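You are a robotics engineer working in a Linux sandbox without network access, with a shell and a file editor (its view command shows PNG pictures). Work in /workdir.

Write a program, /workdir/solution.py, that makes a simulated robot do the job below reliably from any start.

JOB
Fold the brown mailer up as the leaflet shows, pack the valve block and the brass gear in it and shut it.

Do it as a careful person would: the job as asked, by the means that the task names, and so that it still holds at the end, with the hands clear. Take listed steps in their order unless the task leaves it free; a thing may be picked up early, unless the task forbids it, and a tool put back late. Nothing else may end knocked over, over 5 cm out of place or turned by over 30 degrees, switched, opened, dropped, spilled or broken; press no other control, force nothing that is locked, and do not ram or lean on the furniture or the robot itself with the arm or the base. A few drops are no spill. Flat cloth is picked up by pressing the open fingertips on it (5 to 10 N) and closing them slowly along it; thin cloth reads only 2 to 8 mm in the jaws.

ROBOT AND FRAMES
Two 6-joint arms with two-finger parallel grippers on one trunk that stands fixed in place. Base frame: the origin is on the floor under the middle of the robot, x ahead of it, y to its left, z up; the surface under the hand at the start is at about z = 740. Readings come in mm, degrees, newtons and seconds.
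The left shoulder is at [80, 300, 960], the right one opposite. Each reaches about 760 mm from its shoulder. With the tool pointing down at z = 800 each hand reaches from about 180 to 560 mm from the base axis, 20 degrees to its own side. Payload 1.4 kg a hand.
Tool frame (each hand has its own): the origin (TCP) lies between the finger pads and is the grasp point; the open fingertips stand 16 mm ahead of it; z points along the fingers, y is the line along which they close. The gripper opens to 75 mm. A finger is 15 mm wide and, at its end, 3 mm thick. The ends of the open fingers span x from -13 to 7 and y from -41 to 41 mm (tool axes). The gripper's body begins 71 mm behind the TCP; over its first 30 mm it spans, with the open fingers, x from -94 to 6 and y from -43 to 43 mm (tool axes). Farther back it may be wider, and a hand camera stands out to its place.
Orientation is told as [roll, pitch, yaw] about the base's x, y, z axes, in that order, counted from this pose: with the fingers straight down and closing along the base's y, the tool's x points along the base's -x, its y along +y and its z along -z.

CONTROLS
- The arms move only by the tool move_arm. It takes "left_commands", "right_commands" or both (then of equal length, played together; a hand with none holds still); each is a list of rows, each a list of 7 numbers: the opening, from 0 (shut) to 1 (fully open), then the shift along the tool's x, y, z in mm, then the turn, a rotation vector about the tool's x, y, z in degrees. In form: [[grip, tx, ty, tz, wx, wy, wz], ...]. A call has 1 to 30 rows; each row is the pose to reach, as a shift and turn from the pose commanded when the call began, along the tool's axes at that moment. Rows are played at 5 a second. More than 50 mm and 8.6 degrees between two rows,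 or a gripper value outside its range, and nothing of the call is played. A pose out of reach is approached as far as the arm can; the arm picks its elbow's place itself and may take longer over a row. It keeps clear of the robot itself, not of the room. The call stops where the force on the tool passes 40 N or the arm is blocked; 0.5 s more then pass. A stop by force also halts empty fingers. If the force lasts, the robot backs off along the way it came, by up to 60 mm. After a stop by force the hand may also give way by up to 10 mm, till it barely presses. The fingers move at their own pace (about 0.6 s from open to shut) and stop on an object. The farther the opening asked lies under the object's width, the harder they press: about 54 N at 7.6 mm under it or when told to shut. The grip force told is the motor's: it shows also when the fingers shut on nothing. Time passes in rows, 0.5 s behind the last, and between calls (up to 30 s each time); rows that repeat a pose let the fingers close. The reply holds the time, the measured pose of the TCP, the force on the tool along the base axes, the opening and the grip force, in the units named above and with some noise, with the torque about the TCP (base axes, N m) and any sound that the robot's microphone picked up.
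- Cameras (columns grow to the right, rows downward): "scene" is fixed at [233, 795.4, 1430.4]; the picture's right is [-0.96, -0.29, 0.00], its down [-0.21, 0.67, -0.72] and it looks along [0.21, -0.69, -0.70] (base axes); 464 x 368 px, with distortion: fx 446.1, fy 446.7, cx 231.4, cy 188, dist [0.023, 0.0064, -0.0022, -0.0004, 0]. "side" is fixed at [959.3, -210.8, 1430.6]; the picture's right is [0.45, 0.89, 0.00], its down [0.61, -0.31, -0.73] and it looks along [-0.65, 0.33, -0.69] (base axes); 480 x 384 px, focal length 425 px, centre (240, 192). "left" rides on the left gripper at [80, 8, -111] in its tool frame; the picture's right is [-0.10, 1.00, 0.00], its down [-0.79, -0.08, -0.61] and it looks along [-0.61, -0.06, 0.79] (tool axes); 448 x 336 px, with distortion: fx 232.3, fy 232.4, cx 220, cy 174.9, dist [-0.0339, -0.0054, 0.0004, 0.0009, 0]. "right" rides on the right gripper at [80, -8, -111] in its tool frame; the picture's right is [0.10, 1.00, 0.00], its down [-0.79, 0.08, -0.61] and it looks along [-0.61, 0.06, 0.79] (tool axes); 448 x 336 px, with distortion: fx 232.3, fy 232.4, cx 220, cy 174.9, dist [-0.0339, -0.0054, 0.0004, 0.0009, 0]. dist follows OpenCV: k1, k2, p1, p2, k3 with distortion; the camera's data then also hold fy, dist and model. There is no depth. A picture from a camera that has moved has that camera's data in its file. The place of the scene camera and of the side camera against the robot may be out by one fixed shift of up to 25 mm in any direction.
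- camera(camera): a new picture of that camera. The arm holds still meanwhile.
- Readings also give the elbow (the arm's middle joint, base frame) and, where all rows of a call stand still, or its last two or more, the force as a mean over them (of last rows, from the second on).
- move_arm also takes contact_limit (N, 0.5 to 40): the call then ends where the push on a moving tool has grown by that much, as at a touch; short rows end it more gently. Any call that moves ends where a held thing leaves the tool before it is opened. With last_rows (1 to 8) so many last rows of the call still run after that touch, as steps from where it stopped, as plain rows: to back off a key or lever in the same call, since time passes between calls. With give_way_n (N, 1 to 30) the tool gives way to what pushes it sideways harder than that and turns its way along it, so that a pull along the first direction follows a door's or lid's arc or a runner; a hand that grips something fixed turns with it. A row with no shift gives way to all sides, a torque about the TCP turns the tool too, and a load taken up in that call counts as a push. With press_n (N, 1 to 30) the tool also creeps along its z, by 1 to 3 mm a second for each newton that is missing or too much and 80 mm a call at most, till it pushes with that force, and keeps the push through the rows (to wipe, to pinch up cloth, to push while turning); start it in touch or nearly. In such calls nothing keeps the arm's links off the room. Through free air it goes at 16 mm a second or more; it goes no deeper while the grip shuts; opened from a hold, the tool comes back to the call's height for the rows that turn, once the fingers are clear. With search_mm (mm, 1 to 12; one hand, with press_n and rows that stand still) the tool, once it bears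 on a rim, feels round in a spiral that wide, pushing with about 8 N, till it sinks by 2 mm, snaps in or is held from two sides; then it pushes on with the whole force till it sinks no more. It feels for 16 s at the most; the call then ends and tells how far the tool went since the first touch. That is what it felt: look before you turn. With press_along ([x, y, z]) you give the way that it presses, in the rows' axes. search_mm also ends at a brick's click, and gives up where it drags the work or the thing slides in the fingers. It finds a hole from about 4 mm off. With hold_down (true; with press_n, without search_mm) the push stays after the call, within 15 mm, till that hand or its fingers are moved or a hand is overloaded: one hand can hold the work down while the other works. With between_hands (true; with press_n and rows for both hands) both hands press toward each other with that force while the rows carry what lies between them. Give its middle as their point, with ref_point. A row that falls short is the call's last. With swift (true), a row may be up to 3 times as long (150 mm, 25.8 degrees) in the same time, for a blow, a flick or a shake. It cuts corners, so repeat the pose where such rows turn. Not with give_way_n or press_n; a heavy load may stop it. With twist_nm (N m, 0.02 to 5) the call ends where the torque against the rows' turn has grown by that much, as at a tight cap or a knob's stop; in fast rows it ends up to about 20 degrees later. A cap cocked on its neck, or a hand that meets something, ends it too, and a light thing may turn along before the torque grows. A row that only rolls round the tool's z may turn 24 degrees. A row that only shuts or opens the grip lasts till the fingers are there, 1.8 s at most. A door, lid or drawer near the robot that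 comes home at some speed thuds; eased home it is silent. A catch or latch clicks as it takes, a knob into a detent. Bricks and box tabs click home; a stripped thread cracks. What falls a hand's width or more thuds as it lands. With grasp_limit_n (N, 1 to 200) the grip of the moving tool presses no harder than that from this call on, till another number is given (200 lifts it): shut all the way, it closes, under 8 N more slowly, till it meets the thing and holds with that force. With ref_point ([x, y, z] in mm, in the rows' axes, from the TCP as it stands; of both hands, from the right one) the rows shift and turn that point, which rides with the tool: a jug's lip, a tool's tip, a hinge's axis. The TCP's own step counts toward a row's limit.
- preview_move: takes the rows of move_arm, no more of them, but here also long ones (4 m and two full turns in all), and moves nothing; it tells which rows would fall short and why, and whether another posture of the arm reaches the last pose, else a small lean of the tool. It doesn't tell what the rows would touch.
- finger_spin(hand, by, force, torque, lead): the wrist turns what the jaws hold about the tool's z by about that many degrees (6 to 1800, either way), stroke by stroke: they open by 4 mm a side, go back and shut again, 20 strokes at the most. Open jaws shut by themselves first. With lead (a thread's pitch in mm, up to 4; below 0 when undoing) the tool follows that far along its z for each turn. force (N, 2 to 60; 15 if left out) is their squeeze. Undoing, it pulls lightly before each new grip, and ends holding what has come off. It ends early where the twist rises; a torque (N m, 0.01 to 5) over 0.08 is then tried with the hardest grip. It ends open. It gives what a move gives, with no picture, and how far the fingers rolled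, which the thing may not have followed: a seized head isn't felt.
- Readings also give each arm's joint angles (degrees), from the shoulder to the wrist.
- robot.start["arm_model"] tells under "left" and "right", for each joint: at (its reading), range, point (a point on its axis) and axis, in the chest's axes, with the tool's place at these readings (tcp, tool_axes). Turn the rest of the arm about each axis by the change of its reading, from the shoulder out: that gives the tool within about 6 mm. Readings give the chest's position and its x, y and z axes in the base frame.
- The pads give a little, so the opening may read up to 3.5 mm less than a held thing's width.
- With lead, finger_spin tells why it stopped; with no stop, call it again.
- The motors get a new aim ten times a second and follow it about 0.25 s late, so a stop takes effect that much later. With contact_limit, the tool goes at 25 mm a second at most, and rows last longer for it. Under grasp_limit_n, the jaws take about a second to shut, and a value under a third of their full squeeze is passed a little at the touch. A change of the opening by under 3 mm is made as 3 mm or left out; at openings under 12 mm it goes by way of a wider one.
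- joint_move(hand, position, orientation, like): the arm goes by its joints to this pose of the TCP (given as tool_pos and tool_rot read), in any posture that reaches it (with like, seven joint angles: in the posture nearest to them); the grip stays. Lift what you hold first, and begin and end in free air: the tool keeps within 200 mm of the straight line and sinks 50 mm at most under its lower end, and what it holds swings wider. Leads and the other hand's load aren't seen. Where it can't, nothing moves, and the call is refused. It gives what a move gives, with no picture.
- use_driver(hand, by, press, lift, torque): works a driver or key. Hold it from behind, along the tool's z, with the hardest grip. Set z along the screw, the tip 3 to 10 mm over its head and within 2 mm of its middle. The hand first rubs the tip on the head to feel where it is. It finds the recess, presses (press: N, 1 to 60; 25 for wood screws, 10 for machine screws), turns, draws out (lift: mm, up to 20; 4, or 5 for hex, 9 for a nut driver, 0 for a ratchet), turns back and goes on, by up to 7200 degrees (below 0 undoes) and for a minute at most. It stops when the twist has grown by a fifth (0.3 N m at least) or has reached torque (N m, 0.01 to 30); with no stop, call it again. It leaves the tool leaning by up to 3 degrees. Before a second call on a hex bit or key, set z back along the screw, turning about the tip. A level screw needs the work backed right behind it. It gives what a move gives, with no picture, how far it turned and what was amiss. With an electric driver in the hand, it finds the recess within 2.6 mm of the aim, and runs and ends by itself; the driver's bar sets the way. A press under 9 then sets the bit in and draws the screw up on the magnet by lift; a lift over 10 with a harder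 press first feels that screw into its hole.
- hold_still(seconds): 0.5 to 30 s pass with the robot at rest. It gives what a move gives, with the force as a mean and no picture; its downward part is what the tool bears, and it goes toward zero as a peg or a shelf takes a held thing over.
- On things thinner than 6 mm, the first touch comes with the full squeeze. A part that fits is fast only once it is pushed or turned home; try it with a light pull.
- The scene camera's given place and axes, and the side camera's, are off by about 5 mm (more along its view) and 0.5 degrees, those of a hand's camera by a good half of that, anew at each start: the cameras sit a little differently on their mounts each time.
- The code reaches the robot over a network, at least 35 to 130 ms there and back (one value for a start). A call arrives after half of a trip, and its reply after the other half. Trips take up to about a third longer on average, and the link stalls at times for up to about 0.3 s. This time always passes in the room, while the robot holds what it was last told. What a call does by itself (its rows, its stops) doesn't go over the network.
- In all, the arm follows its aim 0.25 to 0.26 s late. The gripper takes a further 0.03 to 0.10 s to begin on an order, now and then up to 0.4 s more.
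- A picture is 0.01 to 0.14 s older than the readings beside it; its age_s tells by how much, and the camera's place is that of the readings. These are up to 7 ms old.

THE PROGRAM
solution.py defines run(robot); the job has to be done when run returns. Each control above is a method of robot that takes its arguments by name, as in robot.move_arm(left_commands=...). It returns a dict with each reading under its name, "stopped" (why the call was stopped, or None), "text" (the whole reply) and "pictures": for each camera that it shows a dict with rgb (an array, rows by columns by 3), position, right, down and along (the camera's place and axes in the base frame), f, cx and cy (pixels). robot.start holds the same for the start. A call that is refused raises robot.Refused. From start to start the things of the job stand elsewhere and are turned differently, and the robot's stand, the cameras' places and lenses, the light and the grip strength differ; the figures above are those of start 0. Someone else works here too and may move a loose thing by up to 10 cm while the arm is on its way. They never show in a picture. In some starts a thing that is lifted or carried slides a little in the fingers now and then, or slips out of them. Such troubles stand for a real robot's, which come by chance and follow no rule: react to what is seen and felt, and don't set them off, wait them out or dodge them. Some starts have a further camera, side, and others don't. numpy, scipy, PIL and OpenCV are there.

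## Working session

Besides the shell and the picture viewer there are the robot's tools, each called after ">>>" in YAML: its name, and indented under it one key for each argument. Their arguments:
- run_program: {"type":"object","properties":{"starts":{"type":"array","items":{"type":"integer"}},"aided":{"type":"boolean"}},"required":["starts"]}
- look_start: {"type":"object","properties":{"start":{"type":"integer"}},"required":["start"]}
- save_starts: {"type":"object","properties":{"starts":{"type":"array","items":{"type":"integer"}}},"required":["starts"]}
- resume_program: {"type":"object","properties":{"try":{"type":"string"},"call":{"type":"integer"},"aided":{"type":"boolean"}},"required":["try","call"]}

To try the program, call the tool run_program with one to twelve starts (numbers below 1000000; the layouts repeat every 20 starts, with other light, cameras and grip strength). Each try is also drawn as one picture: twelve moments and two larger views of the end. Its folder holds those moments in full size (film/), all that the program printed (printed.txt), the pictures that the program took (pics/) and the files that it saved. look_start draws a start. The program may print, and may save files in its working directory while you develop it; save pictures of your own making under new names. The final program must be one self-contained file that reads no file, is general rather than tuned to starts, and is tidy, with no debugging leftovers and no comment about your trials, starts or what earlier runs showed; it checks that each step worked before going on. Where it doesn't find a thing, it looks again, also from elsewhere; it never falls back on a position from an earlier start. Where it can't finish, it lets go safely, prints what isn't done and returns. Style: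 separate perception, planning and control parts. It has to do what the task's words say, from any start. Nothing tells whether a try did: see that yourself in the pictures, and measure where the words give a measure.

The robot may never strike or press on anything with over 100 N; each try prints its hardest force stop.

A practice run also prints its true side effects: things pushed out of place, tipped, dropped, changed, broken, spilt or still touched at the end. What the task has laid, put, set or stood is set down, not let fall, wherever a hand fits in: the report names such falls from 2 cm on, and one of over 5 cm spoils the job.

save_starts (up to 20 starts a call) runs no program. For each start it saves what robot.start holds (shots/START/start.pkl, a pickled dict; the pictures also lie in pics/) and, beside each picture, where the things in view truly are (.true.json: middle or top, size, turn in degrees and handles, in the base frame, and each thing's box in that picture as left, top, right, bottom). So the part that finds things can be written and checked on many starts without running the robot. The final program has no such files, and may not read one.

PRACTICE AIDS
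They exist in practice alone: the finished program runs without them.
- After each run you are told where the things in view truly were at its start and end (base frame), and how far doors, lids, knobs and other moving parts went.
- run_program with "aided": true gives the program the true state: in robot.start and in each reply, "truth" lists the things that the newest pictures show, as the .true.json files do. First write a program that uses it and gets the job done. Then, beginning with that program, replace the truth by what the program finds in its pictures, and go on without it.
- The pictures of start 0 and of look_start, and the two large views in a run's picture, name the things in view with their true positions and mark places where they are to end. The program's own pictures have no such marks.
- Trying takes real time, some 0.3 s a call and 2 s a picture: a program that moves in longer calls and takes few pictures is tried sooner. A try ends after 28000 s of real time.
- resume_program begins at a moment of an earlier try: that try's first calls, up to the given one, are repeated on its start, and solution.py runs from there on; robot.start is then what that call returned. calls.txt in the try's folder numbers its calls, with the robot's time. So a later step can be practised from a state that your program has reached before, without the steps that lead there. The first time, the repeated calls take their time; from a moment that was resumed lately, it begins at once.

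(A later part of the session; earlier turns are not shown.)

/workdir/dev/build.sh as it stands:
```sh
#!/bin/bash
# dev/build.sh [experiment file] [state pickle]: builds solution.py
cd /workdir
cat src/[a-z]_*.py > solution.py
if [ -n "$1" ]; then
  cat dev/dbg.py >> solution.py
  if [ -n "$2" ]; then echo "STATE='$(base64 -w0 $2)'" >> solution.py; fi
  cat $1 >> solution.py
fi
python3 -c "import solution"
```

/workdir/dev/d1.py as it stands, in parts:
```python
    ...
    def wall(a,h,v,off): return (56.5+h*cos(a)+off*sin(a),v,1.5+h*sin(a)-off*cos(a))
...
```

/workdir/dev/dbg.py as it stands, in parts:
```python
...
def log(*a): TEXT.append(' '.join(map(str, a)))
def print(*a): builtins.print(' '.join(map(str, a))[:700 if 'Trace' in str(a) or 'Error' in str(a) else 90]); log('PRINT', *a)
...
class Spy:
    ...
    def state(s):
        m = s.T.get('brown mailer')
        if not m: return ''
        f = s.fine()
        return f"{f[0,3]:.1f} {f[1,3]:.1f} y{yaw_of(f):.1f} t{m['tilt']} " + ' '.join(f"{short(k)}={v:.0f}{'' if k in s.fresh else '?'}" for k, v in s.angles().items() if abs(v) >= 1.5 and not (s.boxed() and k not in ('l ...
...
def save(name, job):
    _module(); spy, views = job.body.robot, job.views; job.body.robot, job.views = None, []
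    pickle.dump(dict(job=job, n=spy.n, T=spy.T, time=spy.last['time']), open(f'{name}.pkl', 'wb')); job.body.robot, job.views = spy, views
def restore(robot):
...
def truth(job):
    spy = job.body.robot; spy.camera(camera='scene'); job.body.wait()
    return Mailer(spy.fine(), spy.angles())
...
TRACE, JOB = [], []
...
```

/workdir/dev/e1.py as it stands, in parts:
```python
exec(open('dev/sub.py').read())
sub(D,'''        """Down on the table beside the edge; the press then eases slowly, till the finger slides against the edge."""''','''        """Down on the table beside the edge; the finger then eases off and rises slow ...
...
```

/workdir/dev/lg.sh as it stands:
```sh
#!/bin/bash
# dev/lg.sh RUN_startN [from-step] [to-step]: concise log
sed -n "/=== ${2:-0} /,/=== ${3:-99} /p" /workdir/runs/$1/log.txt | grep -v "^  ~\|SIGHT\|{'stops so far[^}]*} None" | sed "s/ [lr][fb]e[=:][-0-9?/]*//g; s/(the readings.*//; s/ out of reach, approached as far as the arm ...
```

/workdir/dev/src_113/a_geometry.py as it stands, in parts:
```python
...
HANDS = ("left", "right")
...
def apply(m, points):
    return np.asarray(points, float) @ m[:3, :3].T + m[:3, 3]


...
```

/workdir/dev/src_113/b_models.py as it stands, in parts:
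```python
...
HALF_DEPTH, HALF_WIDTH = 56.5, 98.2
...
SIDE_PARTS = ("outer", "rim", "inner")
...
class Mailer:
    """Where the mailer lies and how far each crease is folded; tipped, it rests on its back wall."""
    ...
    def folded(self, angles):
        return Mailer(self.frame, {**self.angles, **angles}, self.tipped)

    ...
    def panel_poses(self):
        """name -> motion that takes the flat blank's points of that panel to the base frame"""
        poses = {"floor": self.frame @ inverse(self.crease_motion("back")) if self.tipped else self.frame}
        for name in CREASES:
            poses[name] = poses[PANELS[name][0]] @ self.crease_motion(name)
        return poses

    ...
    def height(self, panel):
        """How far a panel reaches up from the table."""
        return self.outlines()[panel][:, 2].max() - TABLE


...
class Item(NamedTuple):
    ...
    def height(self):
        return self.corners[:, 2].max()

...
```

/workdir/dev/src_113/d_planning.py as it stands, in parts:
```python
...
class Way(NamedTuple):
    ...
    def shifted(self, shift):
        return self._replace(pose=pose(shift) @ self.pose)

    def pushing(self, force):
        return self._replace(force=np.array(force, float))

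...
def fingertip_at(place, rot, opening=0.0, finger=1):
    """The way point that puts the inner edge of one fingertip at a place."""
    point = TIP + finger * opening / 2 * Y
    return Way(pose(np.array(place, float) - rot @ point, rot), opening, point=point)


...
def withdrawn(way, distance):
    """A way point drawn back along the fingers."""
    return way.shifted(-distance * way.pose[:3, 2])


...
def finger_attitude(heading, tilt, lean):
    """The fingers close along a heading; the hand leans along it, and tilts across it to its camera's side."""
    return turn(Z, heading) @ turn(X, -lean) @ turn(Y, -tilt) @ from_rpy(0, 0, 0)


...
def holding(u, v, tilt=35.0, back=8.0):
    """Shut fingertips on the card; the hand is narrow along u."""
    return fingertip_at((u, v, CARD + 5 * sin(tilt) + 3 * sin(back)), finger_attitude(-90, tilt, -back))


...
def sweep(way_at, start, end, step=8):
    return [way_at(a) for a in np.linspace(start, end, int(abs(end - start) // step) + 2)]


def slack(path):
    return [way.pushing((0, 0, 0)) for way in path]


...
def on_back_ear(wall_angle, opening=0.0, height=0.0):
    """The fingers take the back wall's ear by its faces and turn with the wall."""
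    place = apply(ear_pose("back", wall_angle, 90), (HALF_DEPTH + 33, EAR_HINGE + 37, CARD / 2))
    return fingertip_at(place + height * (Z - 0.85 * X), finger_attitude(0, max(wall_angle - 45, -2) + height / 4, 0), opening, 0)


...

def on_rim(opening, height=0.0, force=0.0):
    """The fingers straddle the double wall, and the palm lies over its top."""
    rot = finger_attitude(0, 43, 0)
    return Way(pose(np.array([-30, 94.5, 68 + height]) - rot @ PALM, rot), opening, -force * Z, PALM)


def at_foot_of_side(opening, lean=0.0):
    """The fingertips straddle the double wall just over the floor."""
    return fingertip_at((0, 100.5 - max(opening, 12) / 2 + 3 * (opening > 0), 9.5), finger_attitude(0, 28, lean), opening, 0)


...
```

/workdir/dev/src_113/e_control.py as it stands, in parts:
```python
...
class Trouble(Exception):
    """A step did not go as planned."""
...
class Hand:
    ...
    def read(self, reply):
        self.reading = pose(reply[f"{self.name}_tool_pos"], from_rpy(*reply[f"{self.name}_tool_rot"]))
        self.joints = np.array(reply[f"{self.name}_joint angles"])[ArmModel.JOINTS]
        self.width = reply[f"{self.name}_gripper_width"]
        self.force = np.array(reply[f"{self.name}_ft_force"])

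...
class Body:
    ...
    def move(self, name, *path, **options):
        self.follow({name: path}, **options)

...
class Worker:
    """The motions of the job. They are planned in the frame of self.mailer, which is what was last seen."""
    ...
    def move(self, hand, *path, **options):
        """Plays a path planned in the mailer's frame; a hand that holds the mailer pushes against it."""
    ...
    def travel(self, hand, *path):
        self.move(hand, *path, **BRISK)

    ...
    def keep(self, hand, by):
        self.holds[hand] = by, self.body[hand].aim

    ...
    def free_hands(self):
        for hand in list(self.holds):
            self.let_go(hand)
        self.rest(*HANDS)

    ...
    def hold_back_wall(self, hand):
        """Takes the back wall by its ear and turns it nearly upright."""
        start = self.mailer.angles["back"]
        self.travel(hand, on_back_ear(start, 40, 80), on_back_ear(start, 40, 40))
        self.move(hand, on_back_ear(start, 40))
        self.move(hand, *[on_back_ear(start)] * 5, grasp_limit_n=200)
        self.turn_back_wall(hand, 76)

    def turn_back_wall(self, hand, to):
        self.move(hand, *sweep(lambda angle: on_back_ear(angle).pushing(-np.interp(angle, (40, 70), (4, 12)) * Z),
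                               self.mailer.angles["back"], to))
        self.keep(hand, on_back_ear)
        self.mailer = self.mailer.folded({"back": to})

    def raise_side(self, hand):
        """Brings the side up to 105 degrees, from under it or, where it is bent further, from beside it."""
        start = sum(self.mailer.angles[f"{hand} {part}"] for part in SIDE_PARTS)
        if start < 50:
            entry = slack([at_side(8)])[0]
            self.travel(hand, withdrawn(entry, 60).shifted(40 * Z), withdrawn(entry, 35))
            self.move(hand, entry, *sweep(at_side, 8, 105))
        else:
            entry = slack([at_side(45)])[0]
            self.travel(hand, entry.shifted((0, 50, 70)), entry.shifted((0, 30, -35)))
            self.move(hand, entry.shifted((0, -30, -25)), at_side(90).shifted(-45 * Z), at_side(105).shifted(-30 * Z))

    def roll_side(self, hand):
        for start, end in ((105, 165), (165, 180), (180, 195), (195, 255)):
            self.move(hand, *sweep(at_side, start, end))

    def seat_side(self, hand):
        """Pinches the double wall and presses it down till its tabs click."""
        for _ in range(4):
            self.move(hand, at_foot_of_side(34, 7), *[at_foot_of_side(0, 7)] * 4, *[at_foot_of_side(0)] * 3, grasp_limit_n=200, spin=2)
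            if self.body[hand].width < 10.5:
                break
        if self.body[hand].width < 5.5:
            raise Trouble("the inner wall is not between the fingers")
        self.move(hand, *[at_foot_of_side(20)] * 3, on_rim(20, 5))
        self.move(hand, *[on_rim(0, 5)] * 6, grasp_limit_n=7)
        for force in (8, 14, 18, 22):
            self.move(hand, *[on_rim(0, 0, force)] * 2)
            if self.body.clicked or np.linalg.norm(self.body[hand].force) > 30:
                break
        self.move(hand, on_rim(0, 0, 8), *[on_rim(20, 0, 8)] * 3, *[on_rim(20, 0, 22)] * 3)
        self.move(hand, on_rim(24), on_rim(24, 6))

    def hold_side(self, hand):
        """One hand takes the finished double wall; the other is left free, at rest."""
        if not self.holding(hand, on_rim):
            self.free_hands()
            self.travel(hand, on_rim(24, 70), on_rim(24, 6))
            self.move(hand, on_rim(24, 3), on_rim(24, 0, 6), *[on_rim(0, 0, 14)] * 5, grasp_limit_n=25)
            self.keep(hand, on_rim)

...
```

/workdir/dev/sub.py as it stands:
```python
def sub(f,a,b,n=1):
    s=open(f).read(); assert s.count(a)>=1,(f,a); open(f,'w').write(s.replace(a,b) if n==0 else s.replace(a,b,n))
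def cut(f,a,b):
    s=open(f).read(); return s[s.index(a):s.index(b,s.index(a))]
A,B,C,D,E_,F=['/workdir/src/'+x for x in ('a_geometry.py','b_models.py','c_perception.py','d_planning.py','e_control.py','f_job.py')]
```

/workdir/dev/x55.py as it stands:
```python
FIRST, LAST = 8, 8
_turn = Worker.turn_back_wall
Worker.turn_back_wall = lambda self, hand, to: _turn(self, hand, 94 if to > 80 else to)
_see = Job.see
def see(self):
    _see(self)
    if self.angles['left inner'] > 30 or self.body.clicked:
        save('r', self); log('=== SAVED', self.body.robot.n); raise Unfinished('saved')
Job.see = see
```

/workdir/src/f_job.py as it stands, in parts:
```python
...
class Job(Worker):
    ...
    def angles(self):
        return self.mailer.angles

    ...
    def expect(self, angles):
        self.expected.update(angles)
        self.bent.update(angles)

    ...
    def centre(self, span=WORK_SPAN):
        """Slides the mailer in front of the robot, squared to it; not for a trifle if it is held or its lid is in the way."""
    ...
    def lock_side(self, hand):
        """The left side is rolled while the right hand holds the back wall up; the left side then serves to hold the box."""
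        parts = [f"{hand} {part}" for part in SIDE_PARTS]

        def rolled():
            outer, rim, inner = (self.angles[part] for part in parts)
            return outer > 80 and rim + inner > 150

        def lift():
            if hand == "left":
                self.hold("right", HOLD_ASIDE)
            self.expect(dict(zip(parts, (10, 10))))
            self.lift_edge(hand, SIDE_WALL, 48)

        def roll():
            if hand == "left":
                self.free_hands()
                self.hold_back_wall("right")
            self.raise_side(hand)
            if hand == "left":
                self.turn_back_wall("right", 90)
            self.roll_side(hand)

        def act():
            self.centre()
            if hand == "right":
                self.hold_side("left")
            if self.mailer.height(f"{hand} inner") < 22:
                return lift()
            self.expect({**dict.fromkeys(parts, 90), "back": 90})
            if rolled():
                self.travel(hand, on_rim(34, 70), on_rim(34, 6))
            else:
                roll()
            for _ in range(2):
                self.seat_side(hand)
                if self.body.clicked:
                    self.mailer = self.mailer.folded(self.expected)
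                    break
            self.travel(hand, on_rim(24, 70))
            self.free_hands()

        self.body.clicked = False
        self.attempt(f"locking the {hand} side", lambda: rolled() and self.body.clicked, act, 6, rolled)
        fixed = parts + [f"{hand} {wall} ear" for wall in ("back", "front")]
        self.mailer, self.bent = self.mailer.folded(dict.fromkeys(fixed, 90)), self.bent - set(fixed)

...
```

```bash
cd /workdir; dev/lg.sh 118_start78 8; grep "turn_back\|raise_side\|roll_side\|seat_side" runs/118_start78/trace.txt | sed 's/| r at[^>]*//' | cut -c1-150
```

```text
=== 8 left side call 306 t=594
#321 t=630 SEE0 379.6 -4.6 y-0.3 t0 F=91 B=43 lo=16 lr=8? | err [-0.3  3.1  0.1] 0.65 2s 
#366 t=729 SEE1 383.6 2.0 y-3.2 t0 F=90? B=58? lo=51 lr=39 li=72 | err [ 0.3 -1.  -0.3] lr:55/39 li:58/72 0.61 9s 
=== SAVED 366
PRINT STOPPED 8 saved
PRINT 383.6 2.0 y-3.2 t0 F=90? B=58? lo=51 lr=39 li=72
328 turn_back_wall:1614 r at=29,-95,42 err=-3.2,0.1,-3.2 ff=0,0,-12 P=4,-1,-22 F=22 w=2 >> B=76
329 raise_side:1624 l at=-7,243,27 err=-5.1,-1.7,-0.3 ff=0,0,0 P=1,0,-2 F=2 w=0 >> 
330 raise_side:1625 l at=-0,94,106 err=-1.0,-11.3,4.3 ff=-0,-6,-2 P=0,-2,-3 F=3 w=22 >> lbe=90 lo=90 lr=18 li=9
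331 turn_back_wall:1614 r at=17,-95,32 err=-2.5,-0.7,-3.8 ff=0,0,-12 P=6,1,-18 F=22 w=2 >> B=92 lw=-9
332 roll_side:1633 l at=0,60,80 err=-1.8,-4.6,-1.0 ff=-0,-2,-6 P=3,-1,-5 F=6 w=60 >> lr=21 li=64 lw=-4
333 roll_side:1633 l at=0,58,69 err=-2.1,2.5,-3.7 ff=0,-0,-6 P=2,-1,-5 F=6 w=47 >> li=84
334 roll_side:1633 l at=0,58,59 err=-2.6,1.0,-3.3 ff=-0,-0,-6 P=1,-1,-5 F=5 w=47 >> li=95
335 roll_side:1633 l at=0,81,32 err=-1.9,-1.3,0.5 ff=-0,-2,-2 P=5,-4,-9 F=14 w=21 >> lr=24 li=135
336 seat_side:1638 l at=0,94,10 err=2.3,2.1,0.3 ff=0,0,0 P=2,-4,-2 F=6 w=8 >> x=382 lr=57 li=122
337 seat_side:1643 l at=-30,94,73 err=-5.9,-0.4,-3.1 ff=0,0,0 P=-2,3,1 F=4 w=20 >> lr=47
338 seat_side:1644 l at=-30,94,73 err=-3.0,1.6,-2.2 ff=0,0,0 P=-1,1,1 F=2 w=12 >> x=383 lr=52
339 seat_side:1646 l at=-30,94,68 err=-3.0,3.2,-3.7 ff=0,0,-8 P=1,-0,-12 F=13 w=11 >> lr=56
340 seat_side:1646 l at=-30,94,68 err=-4.2,3.4,-5.1 ff=0,0,-14 P=2,-1,-18 F=24 w=9 >> lr=60 li=120
341 seat_side:1646 l at=-30,94,68 err=-4.3,4.0,-6.4 ff=0,0,-18 P=4,-0,-24 F=26 w=9 >> lr=64 li=116 lw=-2
342 seat_side:1646 l at=-30,94,68 err=-7.2,5.2,-8.6 ff=0,0,-22 P=1,-0,-23 F=28 w=9 >> 
343 seat_side:1649 l at=-30,94,68 err=-6.3,2.7,-9.3 ff=0,0,-22 P=2,-1,-24 F=26 w=20 >> lr=74 li=96
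344 seat_side:1650 l at=-30,94,74 err=-0.3,-1.0,-0.9 ff=0,0,0 P=-1,3,4 F=4 w=24 >> lr=65 li=100
345 seat_side:1638 l at=0,94,10 err=3.3,4.4,1.7 ff=0,0,0 P=1,-4,-1 F=6 w=8 >> x=380 y=4 lr=62 li=118
346 seat_side:1643 l at=-30,94,73 err=-2.4,1.1,-0.9 ff=0,0,0 P=-2,3,1 F=4 w=21 >> x=383 yaw=-3 lr=57 li=111 rfe=87
347 seat_side:1644 l at=-30,94,73 err=-1.0,3.5,-0.3 ff=0,0,0 P=3,-2,-5 F=2 w=9 >> li=120
348 seat_side:1646 l at=-30,94,68 err=-2.2,4.0,-1.9 ff=0,0,-8 P=4,-2,-17 F=17 w=9 >> lr=60
349 seat_side:1646 l at=-30,94,68 err=-3.0,4.9,-3.3 ff=0,0,-14 P=4,-1,-21 F=22 w=9 >> 
350 seat_side:1646 l at=-30,94,68 err=-4.1,4.9,-6.2 ff=0,0,-18 P=5,-1,-26 F=28 w=9 >> 
351 seat_side:1646 l at=-30,94,68 err=-5.7,6.1,-9.1 ff=0,0,-22 P=4,-1,-31 F=32 w=9 >> 
352 seat_side:1649 l at=-30,94,68 err=-5.1,4.1,-8.0 ff=0,0,-22 P=4,2,-25 F=26 w=20 >> lr=74 li=97
353 seat_side:1650 l at=-30,94,74 err=-0.4,-0.3,-0.9 ff=0,0,0 P=-0,2,4 F=3 w=23 >> lr=64 li=101
```

```bash
cd /workdir
cat dev/x55.py > dev/x56.py; cat >> dev/x56.py <<'E'
def seat_side(self, hand):
        for _ in range(4):
            self.move(hand, at_foot_of_side(34, 7), *[at_foot_of_side(0, 7)] * 4, *[at_foot_of_side(0)] * 3, grasp_limit_n=200, spin=2)
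            if self.body[hand].width < 10.5:
                break
        if self.body[hand].width < 5.5:
            raise Trouble("the inner wall is not between the fingers")
        self.move(hand, *[at_foot_of_side(20)] * 3, on_rim(20, 5))
        self.move(hand, *[on_rim(0, 5)] * 6, grasp_limit_n=7)
        for force in (8, 14, 18, 22):
            self.move(hand, *[on_rim(0, 0, force)] * 2)
            if self.body.clicked or np.linalg.norm(self.body[hand].force) > 30:
                break
        self.move(hand, on_rim(0, 0, 8), *[on_rim(20, 0, 8)] * 3, *[on_rim(20, 0, 22)] * 3)
        for force in (22, 26, 30, 30):
            if self.body.clicked: break
            self.move(hand, *[on_rim(20, 0, force)] * 2)
            self.move(hand, *[on_rim(0, 0, force)] * 6, grasp_limit_n=12)
            self.move(hand, *[on_rim(20, 0, force)] * 4)
        self.move(hand, on_rim(24), on_rim(24, 6))
Worker.seat_side = seat_side
E
dev/build.sh dev/x56.py runs/114_start78/s8.pkl
```

```text
(no output)
```

>>> resume_program:
  try: "114_start78"
  call: 306
  aided: true

```text
start 78: the program ran to its end; ended at 715 s after 55 calls; force stops 0; side effects: none; picture: runs/119_start78/film.png
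truly, at the start (base frame, mm): brown mailer middle [430.0, 82.0, 741.0], turned -82.0 degrees; valve block middle [481.0, 479.0, 748.0], turned -95.0 degrees; brown mailer inside top [434.0, 83.0, 743.0], turned -82.0 degrees; brass gear middle [488.0, -265.0, 748.0], turned -96.0 degrees; brown mailer left front ear middle [328.0, 189.0, 741.0], turned to -0.0 degrees (shut 90.0, open 0.0); brown mailer front wall middle [343.0, 70.0, 741.0], turned to 0.0 degrees (shut 90.0, open 0.0); brown mailer left outer wall middle [413.0, 211.0, 741.0], turned to -0.0 degrees (shut 90.0, open 0.0); brown mailer left wall top middle [408.0, 246.0, 741.0], turned to 0.0 degrees (shut 90.0, open 0.0); brown mailer left inner wall middle [403.0, 280.0, 741.0], turned to 0.0 degrees (shut 90.0, open 0.0); brown mailer left back ear middle [500.0, 213.0, 741.0], turned to 0.0 degrees (shut 90.0, open 0.0); brown mailer right front ear middle [360.0, -48.0, 741.0], turned to -0.0 degrees (shut 90.0, open 0.0); brown mailer back wall middle [517.0, 94.0, 741.0], turned to -0.0 degrees (shut 90.0, open 0.0); brown mailer right outer wall middle [448.0, -47.0, 741.0], turned to -0.0 degrees (shut 90.0, open 0.0); brown mailer left lid wing middle [588.0, 215.0, 741.0], turned to 0.0 degrees (shut 90.0, open 0.0); brown mailer right wall top middle [452.0, -81.0, 741.0], turned to 0.0 degrees (shut 90.0, open 0.0); brown mailer right inner wall middle [457.0, -115.0, 741.0], turned to 0.0 degrees (shut 90.0, open 0.0)
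truly, at the end (base frame, mm): brown mailer middle [384.0, 1.0, 741.0], turned -91.0 degrees; valve block middle [481.0, 479.0, 748.0], turned -95.0 degrees; brown mailer inside top [388.0, 1.0, 743.0], turned -91.0 degrees; brass gear middle [430.0, -396.0, 748.0], turned -111.0 degrees; brown mailer right inner wall middle [380.0, -198.0, 743.0], turned to 0.7 degrees (shut 90.0, open 0.0); brown mailer right lid wing middle [439.0, -110.0, 860.0], turned to 0.0 degrees (shut 90.0, open 0.0); brown mailer left lid wing middle [444.0, 110.0, 860.0], turned to 0.0 degrees (shut 90.0, open 0.0); brown mailer right wall top middle [380.0, -163.0, 742.0], turned to 1.1 degrees (shut 90.0, open 0.0); brown mailer left wall top middle [386.0, 97.0, 804.0], turned to 92.4 degrees (shut 90.0, open 0.0); brown mailer left front ear middle [355.0, 97.0, 771.0], turned to 89.5 degrees (shut 90.0, open 0.0); brown mailer right front ear middle [351.0, -92.0, 771.0], turned to 90.7 degrees (shut 90.0, open 0.0); brown mailer right outer wall middle [381.0, -128.0, 742.0], turned to 0.5 degrees (shut 90.0, open 0.0); brown mailer left outer wall middle [386.0, 100.0, 773.0], turned to 89.6 degrees (shut 90.0, open 0.0); brown mailer left inner wall middle [386.0, 93.0, 773.0], turned to 86.9 degrees (shut 90.0, open 0.0); brown mailer right back ear middle [414.0, -95.0, 772.0], turned to 89.1 degrees (shut 90.0, open 0.0); brown mailer left back ear middle [418.0, 96.0, 772.0], turned to 89.5 degrees (shut 90.0, open 0.0)
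truly, parts that move: brown mailer left front ear turns from 90 (shut) to 0 (open) degrees: -0 at the start, -0 to 91.2 on the way, 89.5 at the end; brown mailer front wall turns from 90 (shut) to 0 (open) degrees: 0 at the start, 0 to 91.5 on the way, 90.9 at the end; brown mailer left outer wall turns from 90 (shut) to 0 (open) degrees: -0 at the start, -0 to 90.4 on the way, 89.6 at the end; brown mailer left wall top turns from 90 (shut) to 0 (open) degrees: 0 at the start, 0 to 92.4 on the way, 92.4 at the end; brown mailer left inner wall turns from 90 (shut) to 0 (open) degrees: 0 at the start, 0 to 106.3 on the way, 86.9 at the end; brown mailer left back ear turns from 90 (shut) to 0 (open) degrees: 0 at the start, 0 to 91.1 on the way, 89.5 at the end; brown mailer right front ear turns from 90 (shut) to 0 (open) degrees: -0 at the start, -0 to 90.7 on the way, 90.7 at the end; brown mailer back wall turns from 90 (shut) to 0 (open) degrees: -0 at the start, -0 to 89.5 on the way, 89.4 at the end
STOPPED 8 saved
384.0 1.4 y-1.3 t0 F=91? B=89? lfe=90 lbe=90 lo=90 lr=92 li=87 rfe=91 rbe=89
```

```bash
cd /workdir; dev/lg.sh 119_start78 8; grep "roll_side\|seat_side" runs/119_start78/trace.txt | sed 's/| r at[^>]*//; s/ at=[^ ]*//' | cut -c1-150 | head -30
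```

```text
=== 8 left side call 306 t=594
#321 t=630 SEE0 379.8 -4.6 y-0.6 t0 F=91 B=43 lo=15 lr=9? | err [0.2 4.  0.5] 0.63 2s 
  #335 EXTRA roll:2114>roll_side:1633 {} stopped in row 9 (left hand): the held thing left the tool; the commanded pose is now the measured one
  #341 EXTRA act:2128>seat_side:2385 {'heard': 'click, click'} None
#358 t=712 SEE1 384.0 1.4 y-1.3 t0 F=91? B=89? lo=90 lr=92 li=87 | err [ 0.   0.4 -0. ] lr:82/92 li:109/87 0.59 10s 
=== SAVED 358
PRINT STOPPED 8 saved
PRINT 384.0 1.4 y-1.3 t0 F=91? B=89? lo=90 lr=92 li=87
332 roll_side:1633 l err=-7.1,0.9,-7.9 ff=-0,-2,-6 P=-0,-2,-4 F=4 w=60 >> lr=75 li=13
333 roll_side:1633 l err=-6.6,7.0,-9.4 ff=0,-0,-6 P=2,-3,-4 F=5 w=47 >> lo=86 lr=82 li=26
334 roll_side:1633 l err=-6.7,5.0,-6.6 ff=-0,-1,-6 P=0,-2,-4 F=5 w=47 >> lr=89
335 roll_side:1633 l err=-2.5,0.8,0.6 ff=-0,-2,-2 P=-1,2,1 F=6 w=19 >> x=384 lo=90 li=75
336 roll_side:1633 l err=-1.6,-2.1,0.0 ff=-0,-2,-2 P=1,-1,-4 F=5 w=21 >> y=0 lr=86
337 seat_side:2377 l err=1.0,2.0,0.7 ff=0,0,0 P=3,-3,-7 F=10 w=8 >> lr=74 li=106
338 seat_side:2382 l err=-2.3,1.1,-2.8 ff=0,0,0 P=-2,3,2 F=4 w=20 >> 
339 seat_side:2383 l err=-0.0,0.9,-1.1 ff=0,0,0 P=-3,-0,-0 F=2 w=9 
340 seat_side:2385 l err=-0.6,2.3,-1.3 ff=0,0,-8 P=6,-1,-23 F=24 w=9 >> lr=79 li=102
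341 seat_side:2385 l err=-0.7,2.9,-3.1 ff=0,0,-14 P=5,-1,-24 F=25 w=9 >> 
342 seat_side:2388 l err=-7.5,6.4,-12.1 ff=0,0,-22 P=4,-0,-26 F=28 w=20 >> lr=92 li=88
343 seat_side:2394 l err=-0.3,1.7,-2.0 ff=0,0,0 P=-1,1,3 F=3 w=23 >> 
```

```bash
cd /workdir && for r in 118 119; do grep "hold_back\|turn_back\|raise_side" runs/${r}_start78/trace.txt | cut -c1-210; done; tail -5 solution.py
```

```text
325 hold_back_wall:1608 r at=22,-95,91 err=1.6,-0.2,-0.2 ff=0,0,0 P=3,1,0 F=3 w=40
326 hold_back_wall:1609 r at=56,-95,51 err=1.0,2.3,-0.2 ff=0,0,0 P=4,2,-1 F=5 w=40
327 hold_back_wall:1610 r at=56,-95,51 err=-1.5,1.5,0.8 ff=0,0,0 P=-4,-1,-3 F=5 w=2 >> y=1
328 turn_back_wall:1614 r at=29,-95,42 err=-3.2,0.1,-3.2 ff=0,0,-12 P=4,-1,-22 F=22 w=2 >> B=76
329 raise_side:1624 l at=-7,243,27 err=-5.1,-1.7,-0.3 ff=0,0,0 P=1,0,-2 F=2 w=0 | r at=29,-95,42 err=-3.0,0.0,-3.3 ff=0,0,-12 P=4,0,-21 F=21 w=2 >> 
330 raise_side:1625 l at=-0,94,106 err=-1.0,-11.3,4.3 ff=-0,-6,-2 P=0,-2,-3 F=3 w=22 | r at=29,-95,42 err=-3.8,4.4,-2.9 ff=0,5,-12 P=2,2,-18 F=17 w=2 >> lbe=90 lo=90 lr=18 li=9
331 turn_back_wall:1614 r at=17,-95,32 err=-2.5,-0.7,-3.8 ff=0,0,-12 P=6,1,-18 F=22 w=2 >> B=92 lw=-9
325 hold_back_wall:1608 r at=20,-95,91 err=1.6,-0.4,0.0 ff=0,0,0 P=3,2,0 F=4 w=40
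326 hold_back_wall:1609 r at=54,-95,51 err=0.8,2.0,0.1 ff=0,0,0 P=5,2,0 F=6 w=40
327 hold_back_wall:1610 r at=54,-95,51 err=-0.8,2.5,0.6 ff=0,0,0 P=3,0,-1 F=3 w=2 >> y=3
328 turn_back_wall:1614 r at=29,-95,42 err=-3.6,0.6,-2.0 ff=0,0,-12 P=2,-1,-19 F=18 w=2 >> B=75
329 raise_side:1624 l at=-7,243,27 err=-5.9,-1.6,0.2 ff=0,0,0 P=0,-0,-1 F=2 w=0 | r at=29,-95,42 err=-3.2,0.6,-1.9 ff=0,0,-12 P=3,-1,-18 F=17 w=2 >> x=382
330 raise_side:1625 l at=-0,94,106 err=-1.0,-11.3,4.8 ff=-0,-6,-2 P=0,-2,-2 F=2 w=22 | r at=29,-95,42 err=-3.1,4.8,-2.1 ff=0,5,-12 P=4,5,-17 F=17 w=2 >> lbe=91 lo=90 lr=20 li=9
331 turn_back_wall:1614 r at=17,-95,32 err=-1.7,0.1,-3.2 ff=0,0,-12 P=7,1,-21 F=26 w=2 >> B=90
            self.move(hand, *[on_rim(20, 0, force)] * 2)
            self.move(hand, *[on_rim(0, 0, force)] * 6, grasp_limit_n=12)
            self.move(hand, *[on_rim(20, 0, force)] * 4)
        self.move(hand, on_rim(24), on_rim(24, 6))
Worker.seat_side = seat_side
```

```bash
cd /workdir && sed -i 's/94 if to > 80/97 if to > 80/' dev/x56.py && cat >> dev/x56.py <<'E'
_roll = Worker.roll_side
def roll_side(self, hand):
    _roll(self, hand); save('rolled', self); log('=== ROLLED', self.body.robot.n)
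Worker.roll_side = roll_side
E
dev/build.sh dev/x56.py runs/114_start78/s8.pkl
```

```text
(no output)
```

>>> resume_program:
  try: "114_start78"
  call: 306
  aided: true

```text
start 78: the program ran to its end; ended at 878 s after 132 calls; force stops 0; side effects: none; picture: runs/120_start78/film.png
truly, at the start (base frame, mm): brown mailer middle [430.0, 82.0, 741.0], turned -82.0 degrees; valve block middle [481.0, 479.0, 748.0], turned -95.0 degrees; brown mailer inside top [434.0, 83.0, 743.0], turned -82.0 degrees; brass gear middle [488.0, -265.0, 748.0], turned -96.0 degrees; brown mailer left front ear middle [328.0, 189.0, 741.0], turned to -0.0 degrees (shut 90.0, open 0.0); brown mailer front wall middle [343.0, 70.0, 741.0], turned to 0.0 degrees (shut 90.0, open 0.0); brown mailer left outer wall middle [413.0, 211.0, 741.0], turned to -0.0 degrees (shut 90.0, open 0.0); brown mailer left wall top middle [408.0, 246.0, 741.0], turned to 0.0 degrees (shut 90.0, open 0.0); brown mailer left inner wall middle [403.0, 280.0, 741.0], turned to 0.0 degrees (shut 90.0, open 0.0); brown mailer left back ear middle [500.0, 213.0, 741.0], turned to 0.0 degrees (shut 90.0, open 0.0); brown mailer right front ear middle [360.0, -48.0, 741.0], turned to -0.0 degrees (shut 90.0, open 0.0); brown mailer back wall middle [517.0, 94.0, 741.0], turned to -0.0 degrees (shut 90.0, open 0.0); brown mailer right outer wall middle [448.0, -47.0, 741.0], turned to -0.0 degrees (shut 90.0, open 0.0); brown mailer left lid wing middle [588.0, 215.0, 741.0], turned to 0.0 degrees (shut 90.0, open 0.0); brown mailer right wall top middle [452.0, -81.0, 741.0], turned to 0.0 degrees (shut 90.0, open 0.0); brown mailer right inner wall middle [457.0, -115.0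, 741.0], turned to 0.0 degrees (shut 90.0, open 0.0)
truly, at the end (base frame, mm): brown mailer middle [379.0, 4.0, 741.0], turned -93.0 degrees; valve block middle [481.0, 479.0, 748.0], turned -95.0 degrees; brown mailer inside top [383.0, 4.0, 743.0], turned -93.0 degrees; brass gear middle [430.0, -396.0, 748.0], turned -111.0 degrees; brown mailer left wall top middle [385.0, 142.0, 794.0], turned to 39.7 degrees (shut 90.0, open 0.0); brown mailer right inner wall middle [370.0, -195.0, 744.0], turned to 0.7 degrees (shut 90.0, open 0.0); brown mailer left inner wall middle [384.0, 112.0, 806.0], turned to 72.3 degrees (shut 90.0, open 0.0); brown mailer right wall top middle [371.0, -161.0, 742.0], turned to 1.1 degrees (shut 90.0, open 0.0); brown mailer left outer wall middle [384.0, 122.0, 766.0], turned to 50.7 degrees (shut 90.0, open 0.0); brown mailer left front ear middle [352.0, 100.0, 771.0], turned to 89.5 degrees (shut 90.0, open 0.0); brown mailer right front ear middle [343.0, -91.0, 771.0], turned to 86.8 degrees (shut 90.0, open 0.0); brown mailer right outer wall middle [373.0, -126.0, 742.0], turned to 0.7 degrees (shut 90.0, open 0.0); brown mailer right lid wing middle [493.0, -112.0, 842.0], turned to 0.0 degrees (shut 90.0, open 0.0); brown mailer right back ear middle [425.0, -95.0, 780.0], turned to 87.4 degrees (shut 90.0, open 0.0); brown mailer left back ear middle [434.0, 98.0, 780.0], turned to 85.0 degrees (shut 90.0, open 0.0); brown mailer left lid wing middle [503.0, 108.0, 842.0], turned to -1.4 degrees (shut 90.0, open 0.0)
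truly, parts that move: brown mailer left front ear turns from 90 (shut) to 0 (open) degrees: -0 at the start, -0 to 91.2 on the way, 89.5 at the end; brown mailer front wall turns from 90 (shut) to 0 (open) degrees: 0 at the start, 0 to 92.3 on the way, 90.4 at the end; brown mailer left outer wall turns from 90 (shut) to 0 (open) degrees: -0 at the start, -0 to 90.5 on the way, 50.7 at the end; brown mailer left wall top turns from 90 (shut) to 0 (open) degrees: 0 at the start, 0 to 74.6 on the way, 39.7 at the end; brown mailer left inner wall turns from 90 (shut) to 0 (open) degrees: 0 at the start, 0 to 134.3 on the way, 72.3 at the end; brown mailer left back ear turns from 90 (shut) to 0 (open) degrees: 0 at the start, 0 to 90.4 on the way, 85 at the end; brown mailer right front ear turns from 90 (shut) to 0 (open) degrees: -0 at the start, -0 to 90.5 on the way, 86.8 at the end; brown mailer back wall turns from 90 (shut) to 0 (open) degrees: -0 at the start, -0 to 92.4 on the way, 58.4 at the end
STOPPED 8 the mailer was lost from sight
378.8 3.6 y-2.6 t0 F=90 B=58? lfe=90 lbe=85 lo=51 lr=40 li=72 rfe=87 rbe=87
```

```bash
cd /workdir; dev/lg.sh 120_start78 8; grep "turn_back\|roll_side\|seat_side" runs/120_start78/trace.txt | sed 's/| r at[^>]*//; s/ at=[^ ]*//' | cut -c1-150 | head -30
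```

```text
=== 8 left side call 306 t=594
#321 t=630 SEE0 379.8 -4.6 y-0.6 t0 F=91 B=43 lo=15 lr=9? | err [-0.3  3.7  0.3] 0.64 2s 
  #335 EXTRA roll_side:2398>roll_side:1633 {} stopped in row 9 (left hand): the held thing left the tool; the commanded pose is now the measured one
=== ROLLED 336
#393 t=775 SEE1 378.8 3.6 y-2.6 t0 F=90? B=58? L=-2? lo=51 lr=40 li=72 | err [ 9.5 -0.7 -2.9] F:98/90 B:66/58 lo:46/51 lr:24/40 li:85/72 0.36 11s 
#414 t=825 SEE2 378.8 3.6 y-2.6 t0 F=90 B=58? lo=51 lr=40 li=72 | err [ 9.8  2.  -3.2] F:79/90 lo:125/51 lr:5/40 li:-12/72 0.28 49s 
#435 t=876 SEE3 378.8 3.6 y-2.6 t0 F=90 B=58? lo=51 lr=40 li=72 | err [17.5  3.9 -5.6] F:74/90 B:67/58 L:-6/-0 lo:91/51 lr:80/40 li:9/72 0.22 49s 
PRINT STOPPED 8 the mailer was lost from sight
PRINT 378.8 3.6 y-2.6 t0 F=90 B=58? lo=51 lr=40 li=72
328 turn_back_wall:1614 r err=-3.4,-0.6,-3.5 ff=0,0,-12 P=2,-1,-20 F=19 w=2 >> B=76
331 turn_back_wall:1614 r err=-0.6,-1.3,-2.3 ff=0,0,-12 P=4,0,-17 F=21 w=2 >> B=92 lw=-9
332 roll_side:1633 l err=-3.7,-4.8,-2.5 ff=-0,-2,-6 P=1,-2,-6 F=6 w=60 >> lr=23 li=63 lw=-4
333 roll_side:1633 l err=-3.2,2.4,-4.9 ff=0,-0,-6 P=2,-3,-6 F=7 w=47 >> li=82
334 roll_side:1633 l err=-3.4,1.6,-3.4 ff=-0,-0,-6 P=-0,-0,-4 F=4 w=47 >> li=93
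335 roll_side:1633 l err=-2.2,-1.4,0.5 ff=-0,-2,-2 P=1,-0,-2 F=3 w=20 >> lr=26 li=134
336 roll_side:1633 l err=-1.7,-1.0,0.2 ff=-0,-2,-2 P=2,-1,-5 F=6 w=20 
337 seat_side:2377 l err=2.7,2.6,0.9 ff=0,0,0 P=3,-3,-5 F=8 w=8 >> x=382 y=2 lr=58 li=122
338 seat_side:2382 l err=-3.5,-0.2,-2.1 ff=0,0,0 P=-2,2,4 F=4 w=20 >> yaw=-2 lr=46
339 seat_side:2383 l err=-0.5,2.0,-0.8 ff=0,0,0 P=-1,1,3 F=3 w=12 >> x=384 lr=50 rfe=88
340 seat_side:2385 l err=-2.0,2.4,-3.8 ff=0,0,-8 P=2,-4,-12 F=13 w=10 >> lr=58
341 seat_side:2385 l err=-2.6,4.0,-5.0 ff=0,0,-14 P=1,-0,-17 F=20 w=9 >> 
342 seat_side:2385 l err=-3.6,4.2,-6.1 ff=0,0,-18 P=2,-1,-22 F=23 w=9 >> lr=61 li=119
343 seat_side:2385 l err=-5.0,5.6,-7.7 ff=0,0,-22 P=2,-2,-25 F=26 w=10 >> lr=64 li=116
344 seat_side:2388 l err=-4.0,2.9,-8.6 ff=0,0,-22 P=4,2,-26 F=25 w=20 >> lr=74 li=96
345 seat_side:2391 l err=-4.0,2.9,-8.6 ff=0,0,-22 P=5,1,-26 F=26 w=20 >> 
346 seat_side:2392 l err=-4.1,4.0,-9.4 ff=0,0,-22 P=2,1,-23 F=26 w=17 >> li=99
347 seat_side:2393 l err=-4.7,3.8,-9.0 ff=0,0,-22 P=2,1,-24 F=25 w=20 >> li=96
348 seat_side:2391 l err=-5.7,4.2,-10.8 ff=0,0,-26 P=-1,2,-26 F=25 w=20 >> 
349 seat_side:2392 l err=-6.3,5.5,-11.2 ff=0,0,-26 P=0,2,-26 F=27 w=17 >> li=99 lw=-2
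350 seat_side:2393 l err=-5.8,4.8,-10.6 ff=0,0,-26 P=1,3,-26 F=25 w=20 >> li=96
351 seat_side:2391 l err=-7.1,5.0,-12.7 ff=0,0,-30 P=2,1,-33 F=32 w=20 >> 
352 seat_side:2392 l err=-6.6,5.8,-12.7 ff=0,0,-30 P=1,1,-28 F=30 w=17 >> 
353 seat_side:2393 l err=-6.3,5.1,-12.7 ff=0,0,-30 P=4,2,-29 F=29 w=20 >> 
354 seat_side:2391 l err=-6.2,5.0,-12.7 ff=0,0,-30 P=3,2,-29 F=29 w=20 >> 
355 seat_side:2392 l err=-7.1,5.6,-12.5 ff=0,0,-30 P=1,1,-29 F=32 w=17 >> 
356 seat_side:2393 l err=-6.6,5.5,-12.6 ff=0,0,-30 P=2,2,-31 F=30 w=20 >> 
357 seat_side:2394 l err=-0.8,-1.1,-0.9 ff=0,0,0 P=1,1,2 F=3 w=24 >> lr=68
358 seat_side:2377 l err=3.6,6.2,0.8 ff=0,0,0 P=2,-5,-3 F=9 w=8 >> x=378 y=7 lr=62 li=118
359 seat_side:2382 l err=-7.6,2.1,-4.9 ff=0,0,0 P=-1,3,2 F=2 w=20 >> x=380 li=109
```

```bash
cd /workdir && sed -n '/^class Way/,/^def on_back_ear/p' src/d_planning.py | sed -n 1,110p; grep -n "def sprung_back" -A4 src/d_planning.py
```

```text
class Way(NamedTuple):
    """A way point: the tool's pose, the opening, and the force with which a point of the tool pushes."""
    pose: np.ndarray
    opening: float
    force: np.ndarray = np.zeros(3)
    point: np.ndarray = TIP

    def shifted(self, shift):
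        return self._replace(pose=pose(shift) @ self.pose)

    def pushing(self, force):
        return self._replace(force=np.array(force, float))

    def toward(self, other, share):
        rot = between(self.pose, other.pose, share)[:3, :3]
        opening, force, point, place = (a + share * (b - a) for a, b in zip(
            (*self[1:], apply(self.pose, self.point)), (*other[1:], apply(other.pose, other.point))))
        return Way(pose(place - rot @ point, rot), opening, force, point)


def fingertip_at(place, rot, opening=0.0, finger=1):
    """The way point that puts the inner edge of one fingertip at a place."""
    point = TIP + finger * opening / 2 * Y
    return Way(pose(np.array(place, float) - rot @ point, rot), opening, point=point)


def placed(hand, frame, path):
    """A path planned for the left hand, for this hand in the base frame."""
    flip = np.eye(4) if hand == "left" else MIRROR
    return [Way(frame @ flip @ way.pose @ flip, way.opening, (frame @ flip)[:3, :3] @ way.force, apply(flip, way.point))
            for way in path]


def unplaced(hand, frame, way):
    """The reverse of placed, for one way point."""
    flip = np.eye(4) if hand == "left" else MIRROR
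    return placed(hand, flip @ inverse(frame) @ flip, [way])[0]


def withdrawn(way, distance):
    """A way point drawn back along the fingers."""
    return way.shifted(-distance * way.pose[:3, 2])


CREASE_MOMENT = 1.95  # N mm for each mm of a crease's length
ABOVE_TABLE = 2.0


def finger_attitude(heading, tilt, lean):
    """The fingers close along a heading; the hand leans along it, and tilts across it to its camera's side."""
    return turn(Z, heading) @ turn(X, -lean) @ turn(Y, -tilt) @ from_rpy(0, 0, 0)


class Flap(NamedTuple):
    """A flap that lies flat and is lifted by its edge with the inner face of one open finger."""
    hinge: np.ndarray
    outward: np.ndarray
    length: float
    moment: float
    thrust: float
    rot: np.ndarray
    finger: int
    opening: float = OPENING

    def way(self, reach, height, push=(0, 0), across=0.0, rot=None, opening=None):
        place = self.hinge + reach * self.outward + height * Z + across * Y
        way = fingertip_at(place, self.rot if rot is None else rot, self.opening if opening is None else opening, self.finger)
        return way.pushing(push[0] * self.outward + push[1] * Z)

    def catching(self):
        """Down on the table beside the edge; the finger then eases off and rises slowly, so that it slides against the edge."""
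        beside, thrust = self.length + 6, min(self.thrust, 9)
        path = [self.way(beside, 10), self.way(beside, ABOVE_TABLE - 4, (0, -5))]
        path += [self.way(self.length, ABOVE_TABLE - 4 * share, (-thrust, -5 * share)) for share in np.linspace(1, 0, 10)]
        return path + [self.on_edge(np.degrees(rise / self.length)) for rise in np.linspace(0, 5, 11)]

    def on_edge(self, angle, share=1.0):
        """The fingertip bears on the edge, along the flap; friction carries the flap."""
        along = share * min(self.thrust, np.interp(angle, (20, 45), (14, 10.5)))
        across = share * min(1, angle / 13) * self.moment / self.length
        push = -along * cos(angle) - across * sin(angle), across * cos(angle) - along * sin(angle)
        return self.way(self.length * cos(angle), ABOVE_TABLE + self.length * sin(angle), push)

    def on_pad(self, angle, **more):
        """The edge of the raised flap lies against the finger's pad."""
        across = self.moment / self.length
        along = np.interp(angle, (25, 60), (1.2, 0)) * across
        push = -along * cos(angle) - across * sin(angle), across * cos(angle) - along * sin(angle)
        return self.way(self.length * cos(angle) + CARD / 2 * sin(angle), self.length * sin(angle) - 16, push, **more)

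    def on_face(self, angle, lever, moment, **more):
        force = moment / lever
        return self.way(lever * cos(angle) + CARD / 2 * sin(angle), CARD / 2 * (1 - cos(angle)) + lever * sin(angle),
                        (-force * sin(angle), force * cos(angle)), **more)


WALL_MOMENT = CREASE_MOMENT * 2 * EAR_HINGE
FRONT = Flap(np.array([-HALF_DEPTH, 28, 0]), -X, WALL, WALL_MOMENT, 14, finger_attitude(-90, -2, -7), -1, 52)
BACK_EAR = Flap(np.array([83, EAR_HINGE, 0]), Y, EAR, CREASE_MOMENT * 58, 6.5, finger_attitude(0, 8, 6), 1)
SIDE_WALL = Flap(np.array([0, HALF_WIDTH, 0]), Y, 129.8, CREASE_MOMENT * 115, 5, finger_attitude(0, 25, 5), 1)


def holding(u, v, tilt=35.0, back=8.0):
    """Shut fingertips on the card; the hand is narrow along u."""
    return fingertip_at((u, v, CARD + 5 * sin(tilt) + 3 * sin(back)), finger_attitude(-90, tilt, -back))


class Hold(NamedTuple):
    """Shut fingertips press on the card; the hand comes in from a way point."""
    way: Way
290:def sprung_back(angle):
291-    """Where a crease comes to rest after it was folded to an angle."""
292-    return 0.57 * (angle - 12)
293-
294-
```

```bash
cd /workdir && grep -n "^def sweep" -A4 src/d_planning.py && python3 - <<'E'
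exec(open('dev/sub.py').read())
sub(D,'''def on_rim(''','''def behind_side(angle):
    """The jaws are open round a side that is bent already; the lower fingertip raises its outer wall."""
    panel = Mailer(np.eye(4), {"left outer": angle}).panel_poses()["left outer"]
    rot = finger_attitude(0, np.interp(angle, (10, 70), (12, 30)), np.interp(angle, (45, 90), (62, 40)))
    return fingertip_at(apply(panel, (0, HALF_WIDTH + 45, -2)), rot, 70, 1).pushing(4 * panel[:3, 2])


def on_rim(''')
old=cut(E_,'    def raise_side(self, hand):','    def hold_side(self')
sub(E_,old,'''    def raise_side(self, hand):
        """Brings the side upright from under it; tells the angle from which it is to be rolled on."""
        bent = self.mailer.angles[f"{hand} rim"] + self.mailer.angles[f"{hand} inner"] > 35
        path = sweep(behind_side, 12, 90) if bent else sweep(at_side, 8, 105)
        entry = slack(path)[0]
        outside = withdrawn(entry, 35).shifted(45 * bent * Y)
        self.travel(hand, withdrawn(outside, 25).shifted(40 * Z), outside)
        self.move(hand, entry, *path)
        return 165 if bent else 105

    def roll_side(self, hand, begun):
        for start, end in ((begun, 165), (165, 180), (180, 195), (195, 255)):
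            self.move(hand, *sweep(at_side, start, end))

    def seat_side(self, hand, eased):
        """Pinches the double wall and presses it down till its tabs click; eased is the force while the fingers open."""
        for _ in range(4):
            self.move(hand, at_foot_of_side(34, 7), *[at_foot_of_side(0, 7)] * 4, *[at_foot_of_side(0)] * 3, grasp_limit_n=200, spin=2)
            if self.body[hand].width < 10.5:
                break
        if self.body[hand].width < 5.5:
            raise Trouble("the inner wall is not between the fingers")
        self.move(hand, *[at_foot_of_side(20)] * 3, on_rim(20, 5))
        self.move(hand, *[on_rim(0, 5)] * 6, grasp_limit_n=7)
        for force in (8, 14, 18, 22):
            self.move(hand, *[on_rim(0, 0, force)] * 2)
            if self.body.clicked or np.linalg.norm(self.body[hand].force) > 30:
                break
        self.move(hand, on_rim(0, 0, eased), *[on_rim(20, 0, eased)] * 3, *[on_rim(20, 0, 22)] * 3)
        self.move(hand, on_rim(24), on_rim(24, 6))

''')
old=cut(F,'        def roll():','        self.body.clicked = False')
sub(F,old,'''        def roll():
            if hand == "left":
                self.free_hands()
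                self.hold_back_wall("right")
            begun = self.raise_side(hand)
            self.turn_back_wall(86)
            self.roll_side(hand, begun)
            self.turn_back_wall(90)

        def act():
            self.centre()
            if hand == "right":
                self.hold_side("left")
            if self.mailer.height(f"{hand} inner") < 22:
                return lift()
            self.expect(sprung)
            if rolled():
                self.travel(hand, on_rim(34, 70), on_rim(34, 6))
            else:
                roll()
            self.mailer = self.mailer.folded(locked)
            for eased in (8, 24, 24):
                self.seat_side(hand, eased)
                if self.body.clicked:
                    self.expect(locked)
                    break
            self.travel(hand, on_rim(24, 70))
            self.free_hands()

''')
sub(F,'''        parts = [f"{hand} {part}" for part in SIDE_PARTS]

''','''        parts = [f"{hand} {part}" for part in SIDE_PARTS]
        sprung = {**dict.fromkeys(parts, 50), "back": max(self.angles["back"], 55)}
        locked = dict.fromkeys(sprung, 90)

''')
sub(E_,'''        self.turn_back_wall(hand, 76)

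    def turn_back_wall(self, hand, to):
        self.move(hand, *sweep(lambda angle: on_back_ear(angle).pushing(-np.interp(angle, (40, 70), (4, 12)) * Z),
                               self.mailer.angles["back"], to))
        self.keep(hand, on_back_ear)
        self.mailer = self.mailer.folded({"back": to})
''','''        self.keep(hand, on_back_ear)
        self.turn_back_wall(76)

    def turn_back_wall(self, to):
        """If a hand holds the back wall, it turns it. Past upright, the lid's wing would hinder a rolling side."""
        for hand in HANDS:
            if self.holding(hand, on_back_ear):
                self.move(hand, *sweep(lambda angle: on_back_ear(angle).pushing(-np.interp(angle, (40, 70), (4, 12)) * Z),
                                       self.mailer.angles["back"], to))
                self.keep(hand, on_back_ear)
                self.mailer = self.mailer.folded({"back": to})
''')
E
cat > dev/x57.py <<'E'
def main(robot):
    job = restore(robot); JOB[:] = [job]; job.step = 8; hand = 'left'
    parts = [f"{hand} {part}" for part in SIDE_PARTS]; sprung = {**dict.fromkeys(parts, 50), "back": 55}; locked = dict.fromkeys(sprung, 90)
    job.expect(sprung); job.mailer = job.mailer.folded(locked)
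    for eased in EASED:
        job.seat_side(hand, eased)
        if job.body.clicked: job.expect(locked); break
    job.travel(hand, on_rim(24, 70)); job.free_hands(); job.see(); save('sprung', job); log('=== 8 sprung', job.body.robot.n)
    if not job.body.clicked: job.lock_side('left')
    truth(job); print(job.body.robot.state())
EASED = (8, 24, 24)
E
dev/build.sh dev/x57.py runs/120_start78/rolled.pkl; sed -n 1,30p dev/chk.py
```

```text
307:def sweep(way_at, start, end, step=8):
308-    return [way_at(a) for a in np.linspace(start, end, int(abs(end - start) // step) + 2)]
309-
310-
311-def slack(path):
import sys,glob,pickle
sys.path.insert(0,'/workdir/dev')
for f in sorted(glob.glob('/workdir/src/[a-z]_*.py')): exec(open(f).read())
from scipy.spatial import ConvexHull
np.set_printoptions(precision=1,suppress=True,linewidth=220)
_st=pickle.load(open('/workdir/shots/17/start.pkl','rb'))
ARMS={h:ArmModel(_st['arm_model'][h],np.array([0,0,960.])) for h in HANDS}
GRID={}
for n,o in OUTLINES.items():
    g=np.stack(np.meshgrid(np.arange(-120,290,2.5),np.arange(-232,233,2.5),[1.5]),-1).reshape(-1,3)
    GRID[n]=np.vstack([g[panel_at(g)==list(OUTLINES).index(n)],o,EDGE_POINT[EDGE_PANEL==list(OUTLINES).index(n)]])
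def parts(w):
    return hand_parts(w)+[_cuboid((70,98),(-20,20),(-134,-106)),_cuboid((-20,80),(-12,12),(-128,-112))]
_H={}
def hulls(w):
    w=round(w)
    if w not in _H: _H[w]=[ConvexHull(p).equations for p in parts(w)]
    return _H[w]
def short(n): return ''.join(x[0] for x in n.split()) if ' ' in n else n
def clear(T,w,M,lim=6):
    out={}
    for n,P in M.panel_poses().items():
        q=apply(inverse(T)@P,GRID[n]); q=q[np.linalg.norm(q-[0,0,-70],axis=1)<175]
        if len(q):
            D=np.array([(q@e[:,:3].T+e[:,3]).max(1).min() for e in hulls(w)])-1.5
            if D.min()<lim: out[short(n)]=f"{D.min():.0f}@{'abcdABCDpyWKS'[D.argmin()]}"
    return out
def report(hand,way,M,tag='',q=None):
    T,w=way[:2]; a=ARMS[hand]; q,e=a.solve(T,q); P=np.vstack([apply(T,p) for p in parts(w)])
    far=apply(inverse(T),P)[:,2]<-20
```

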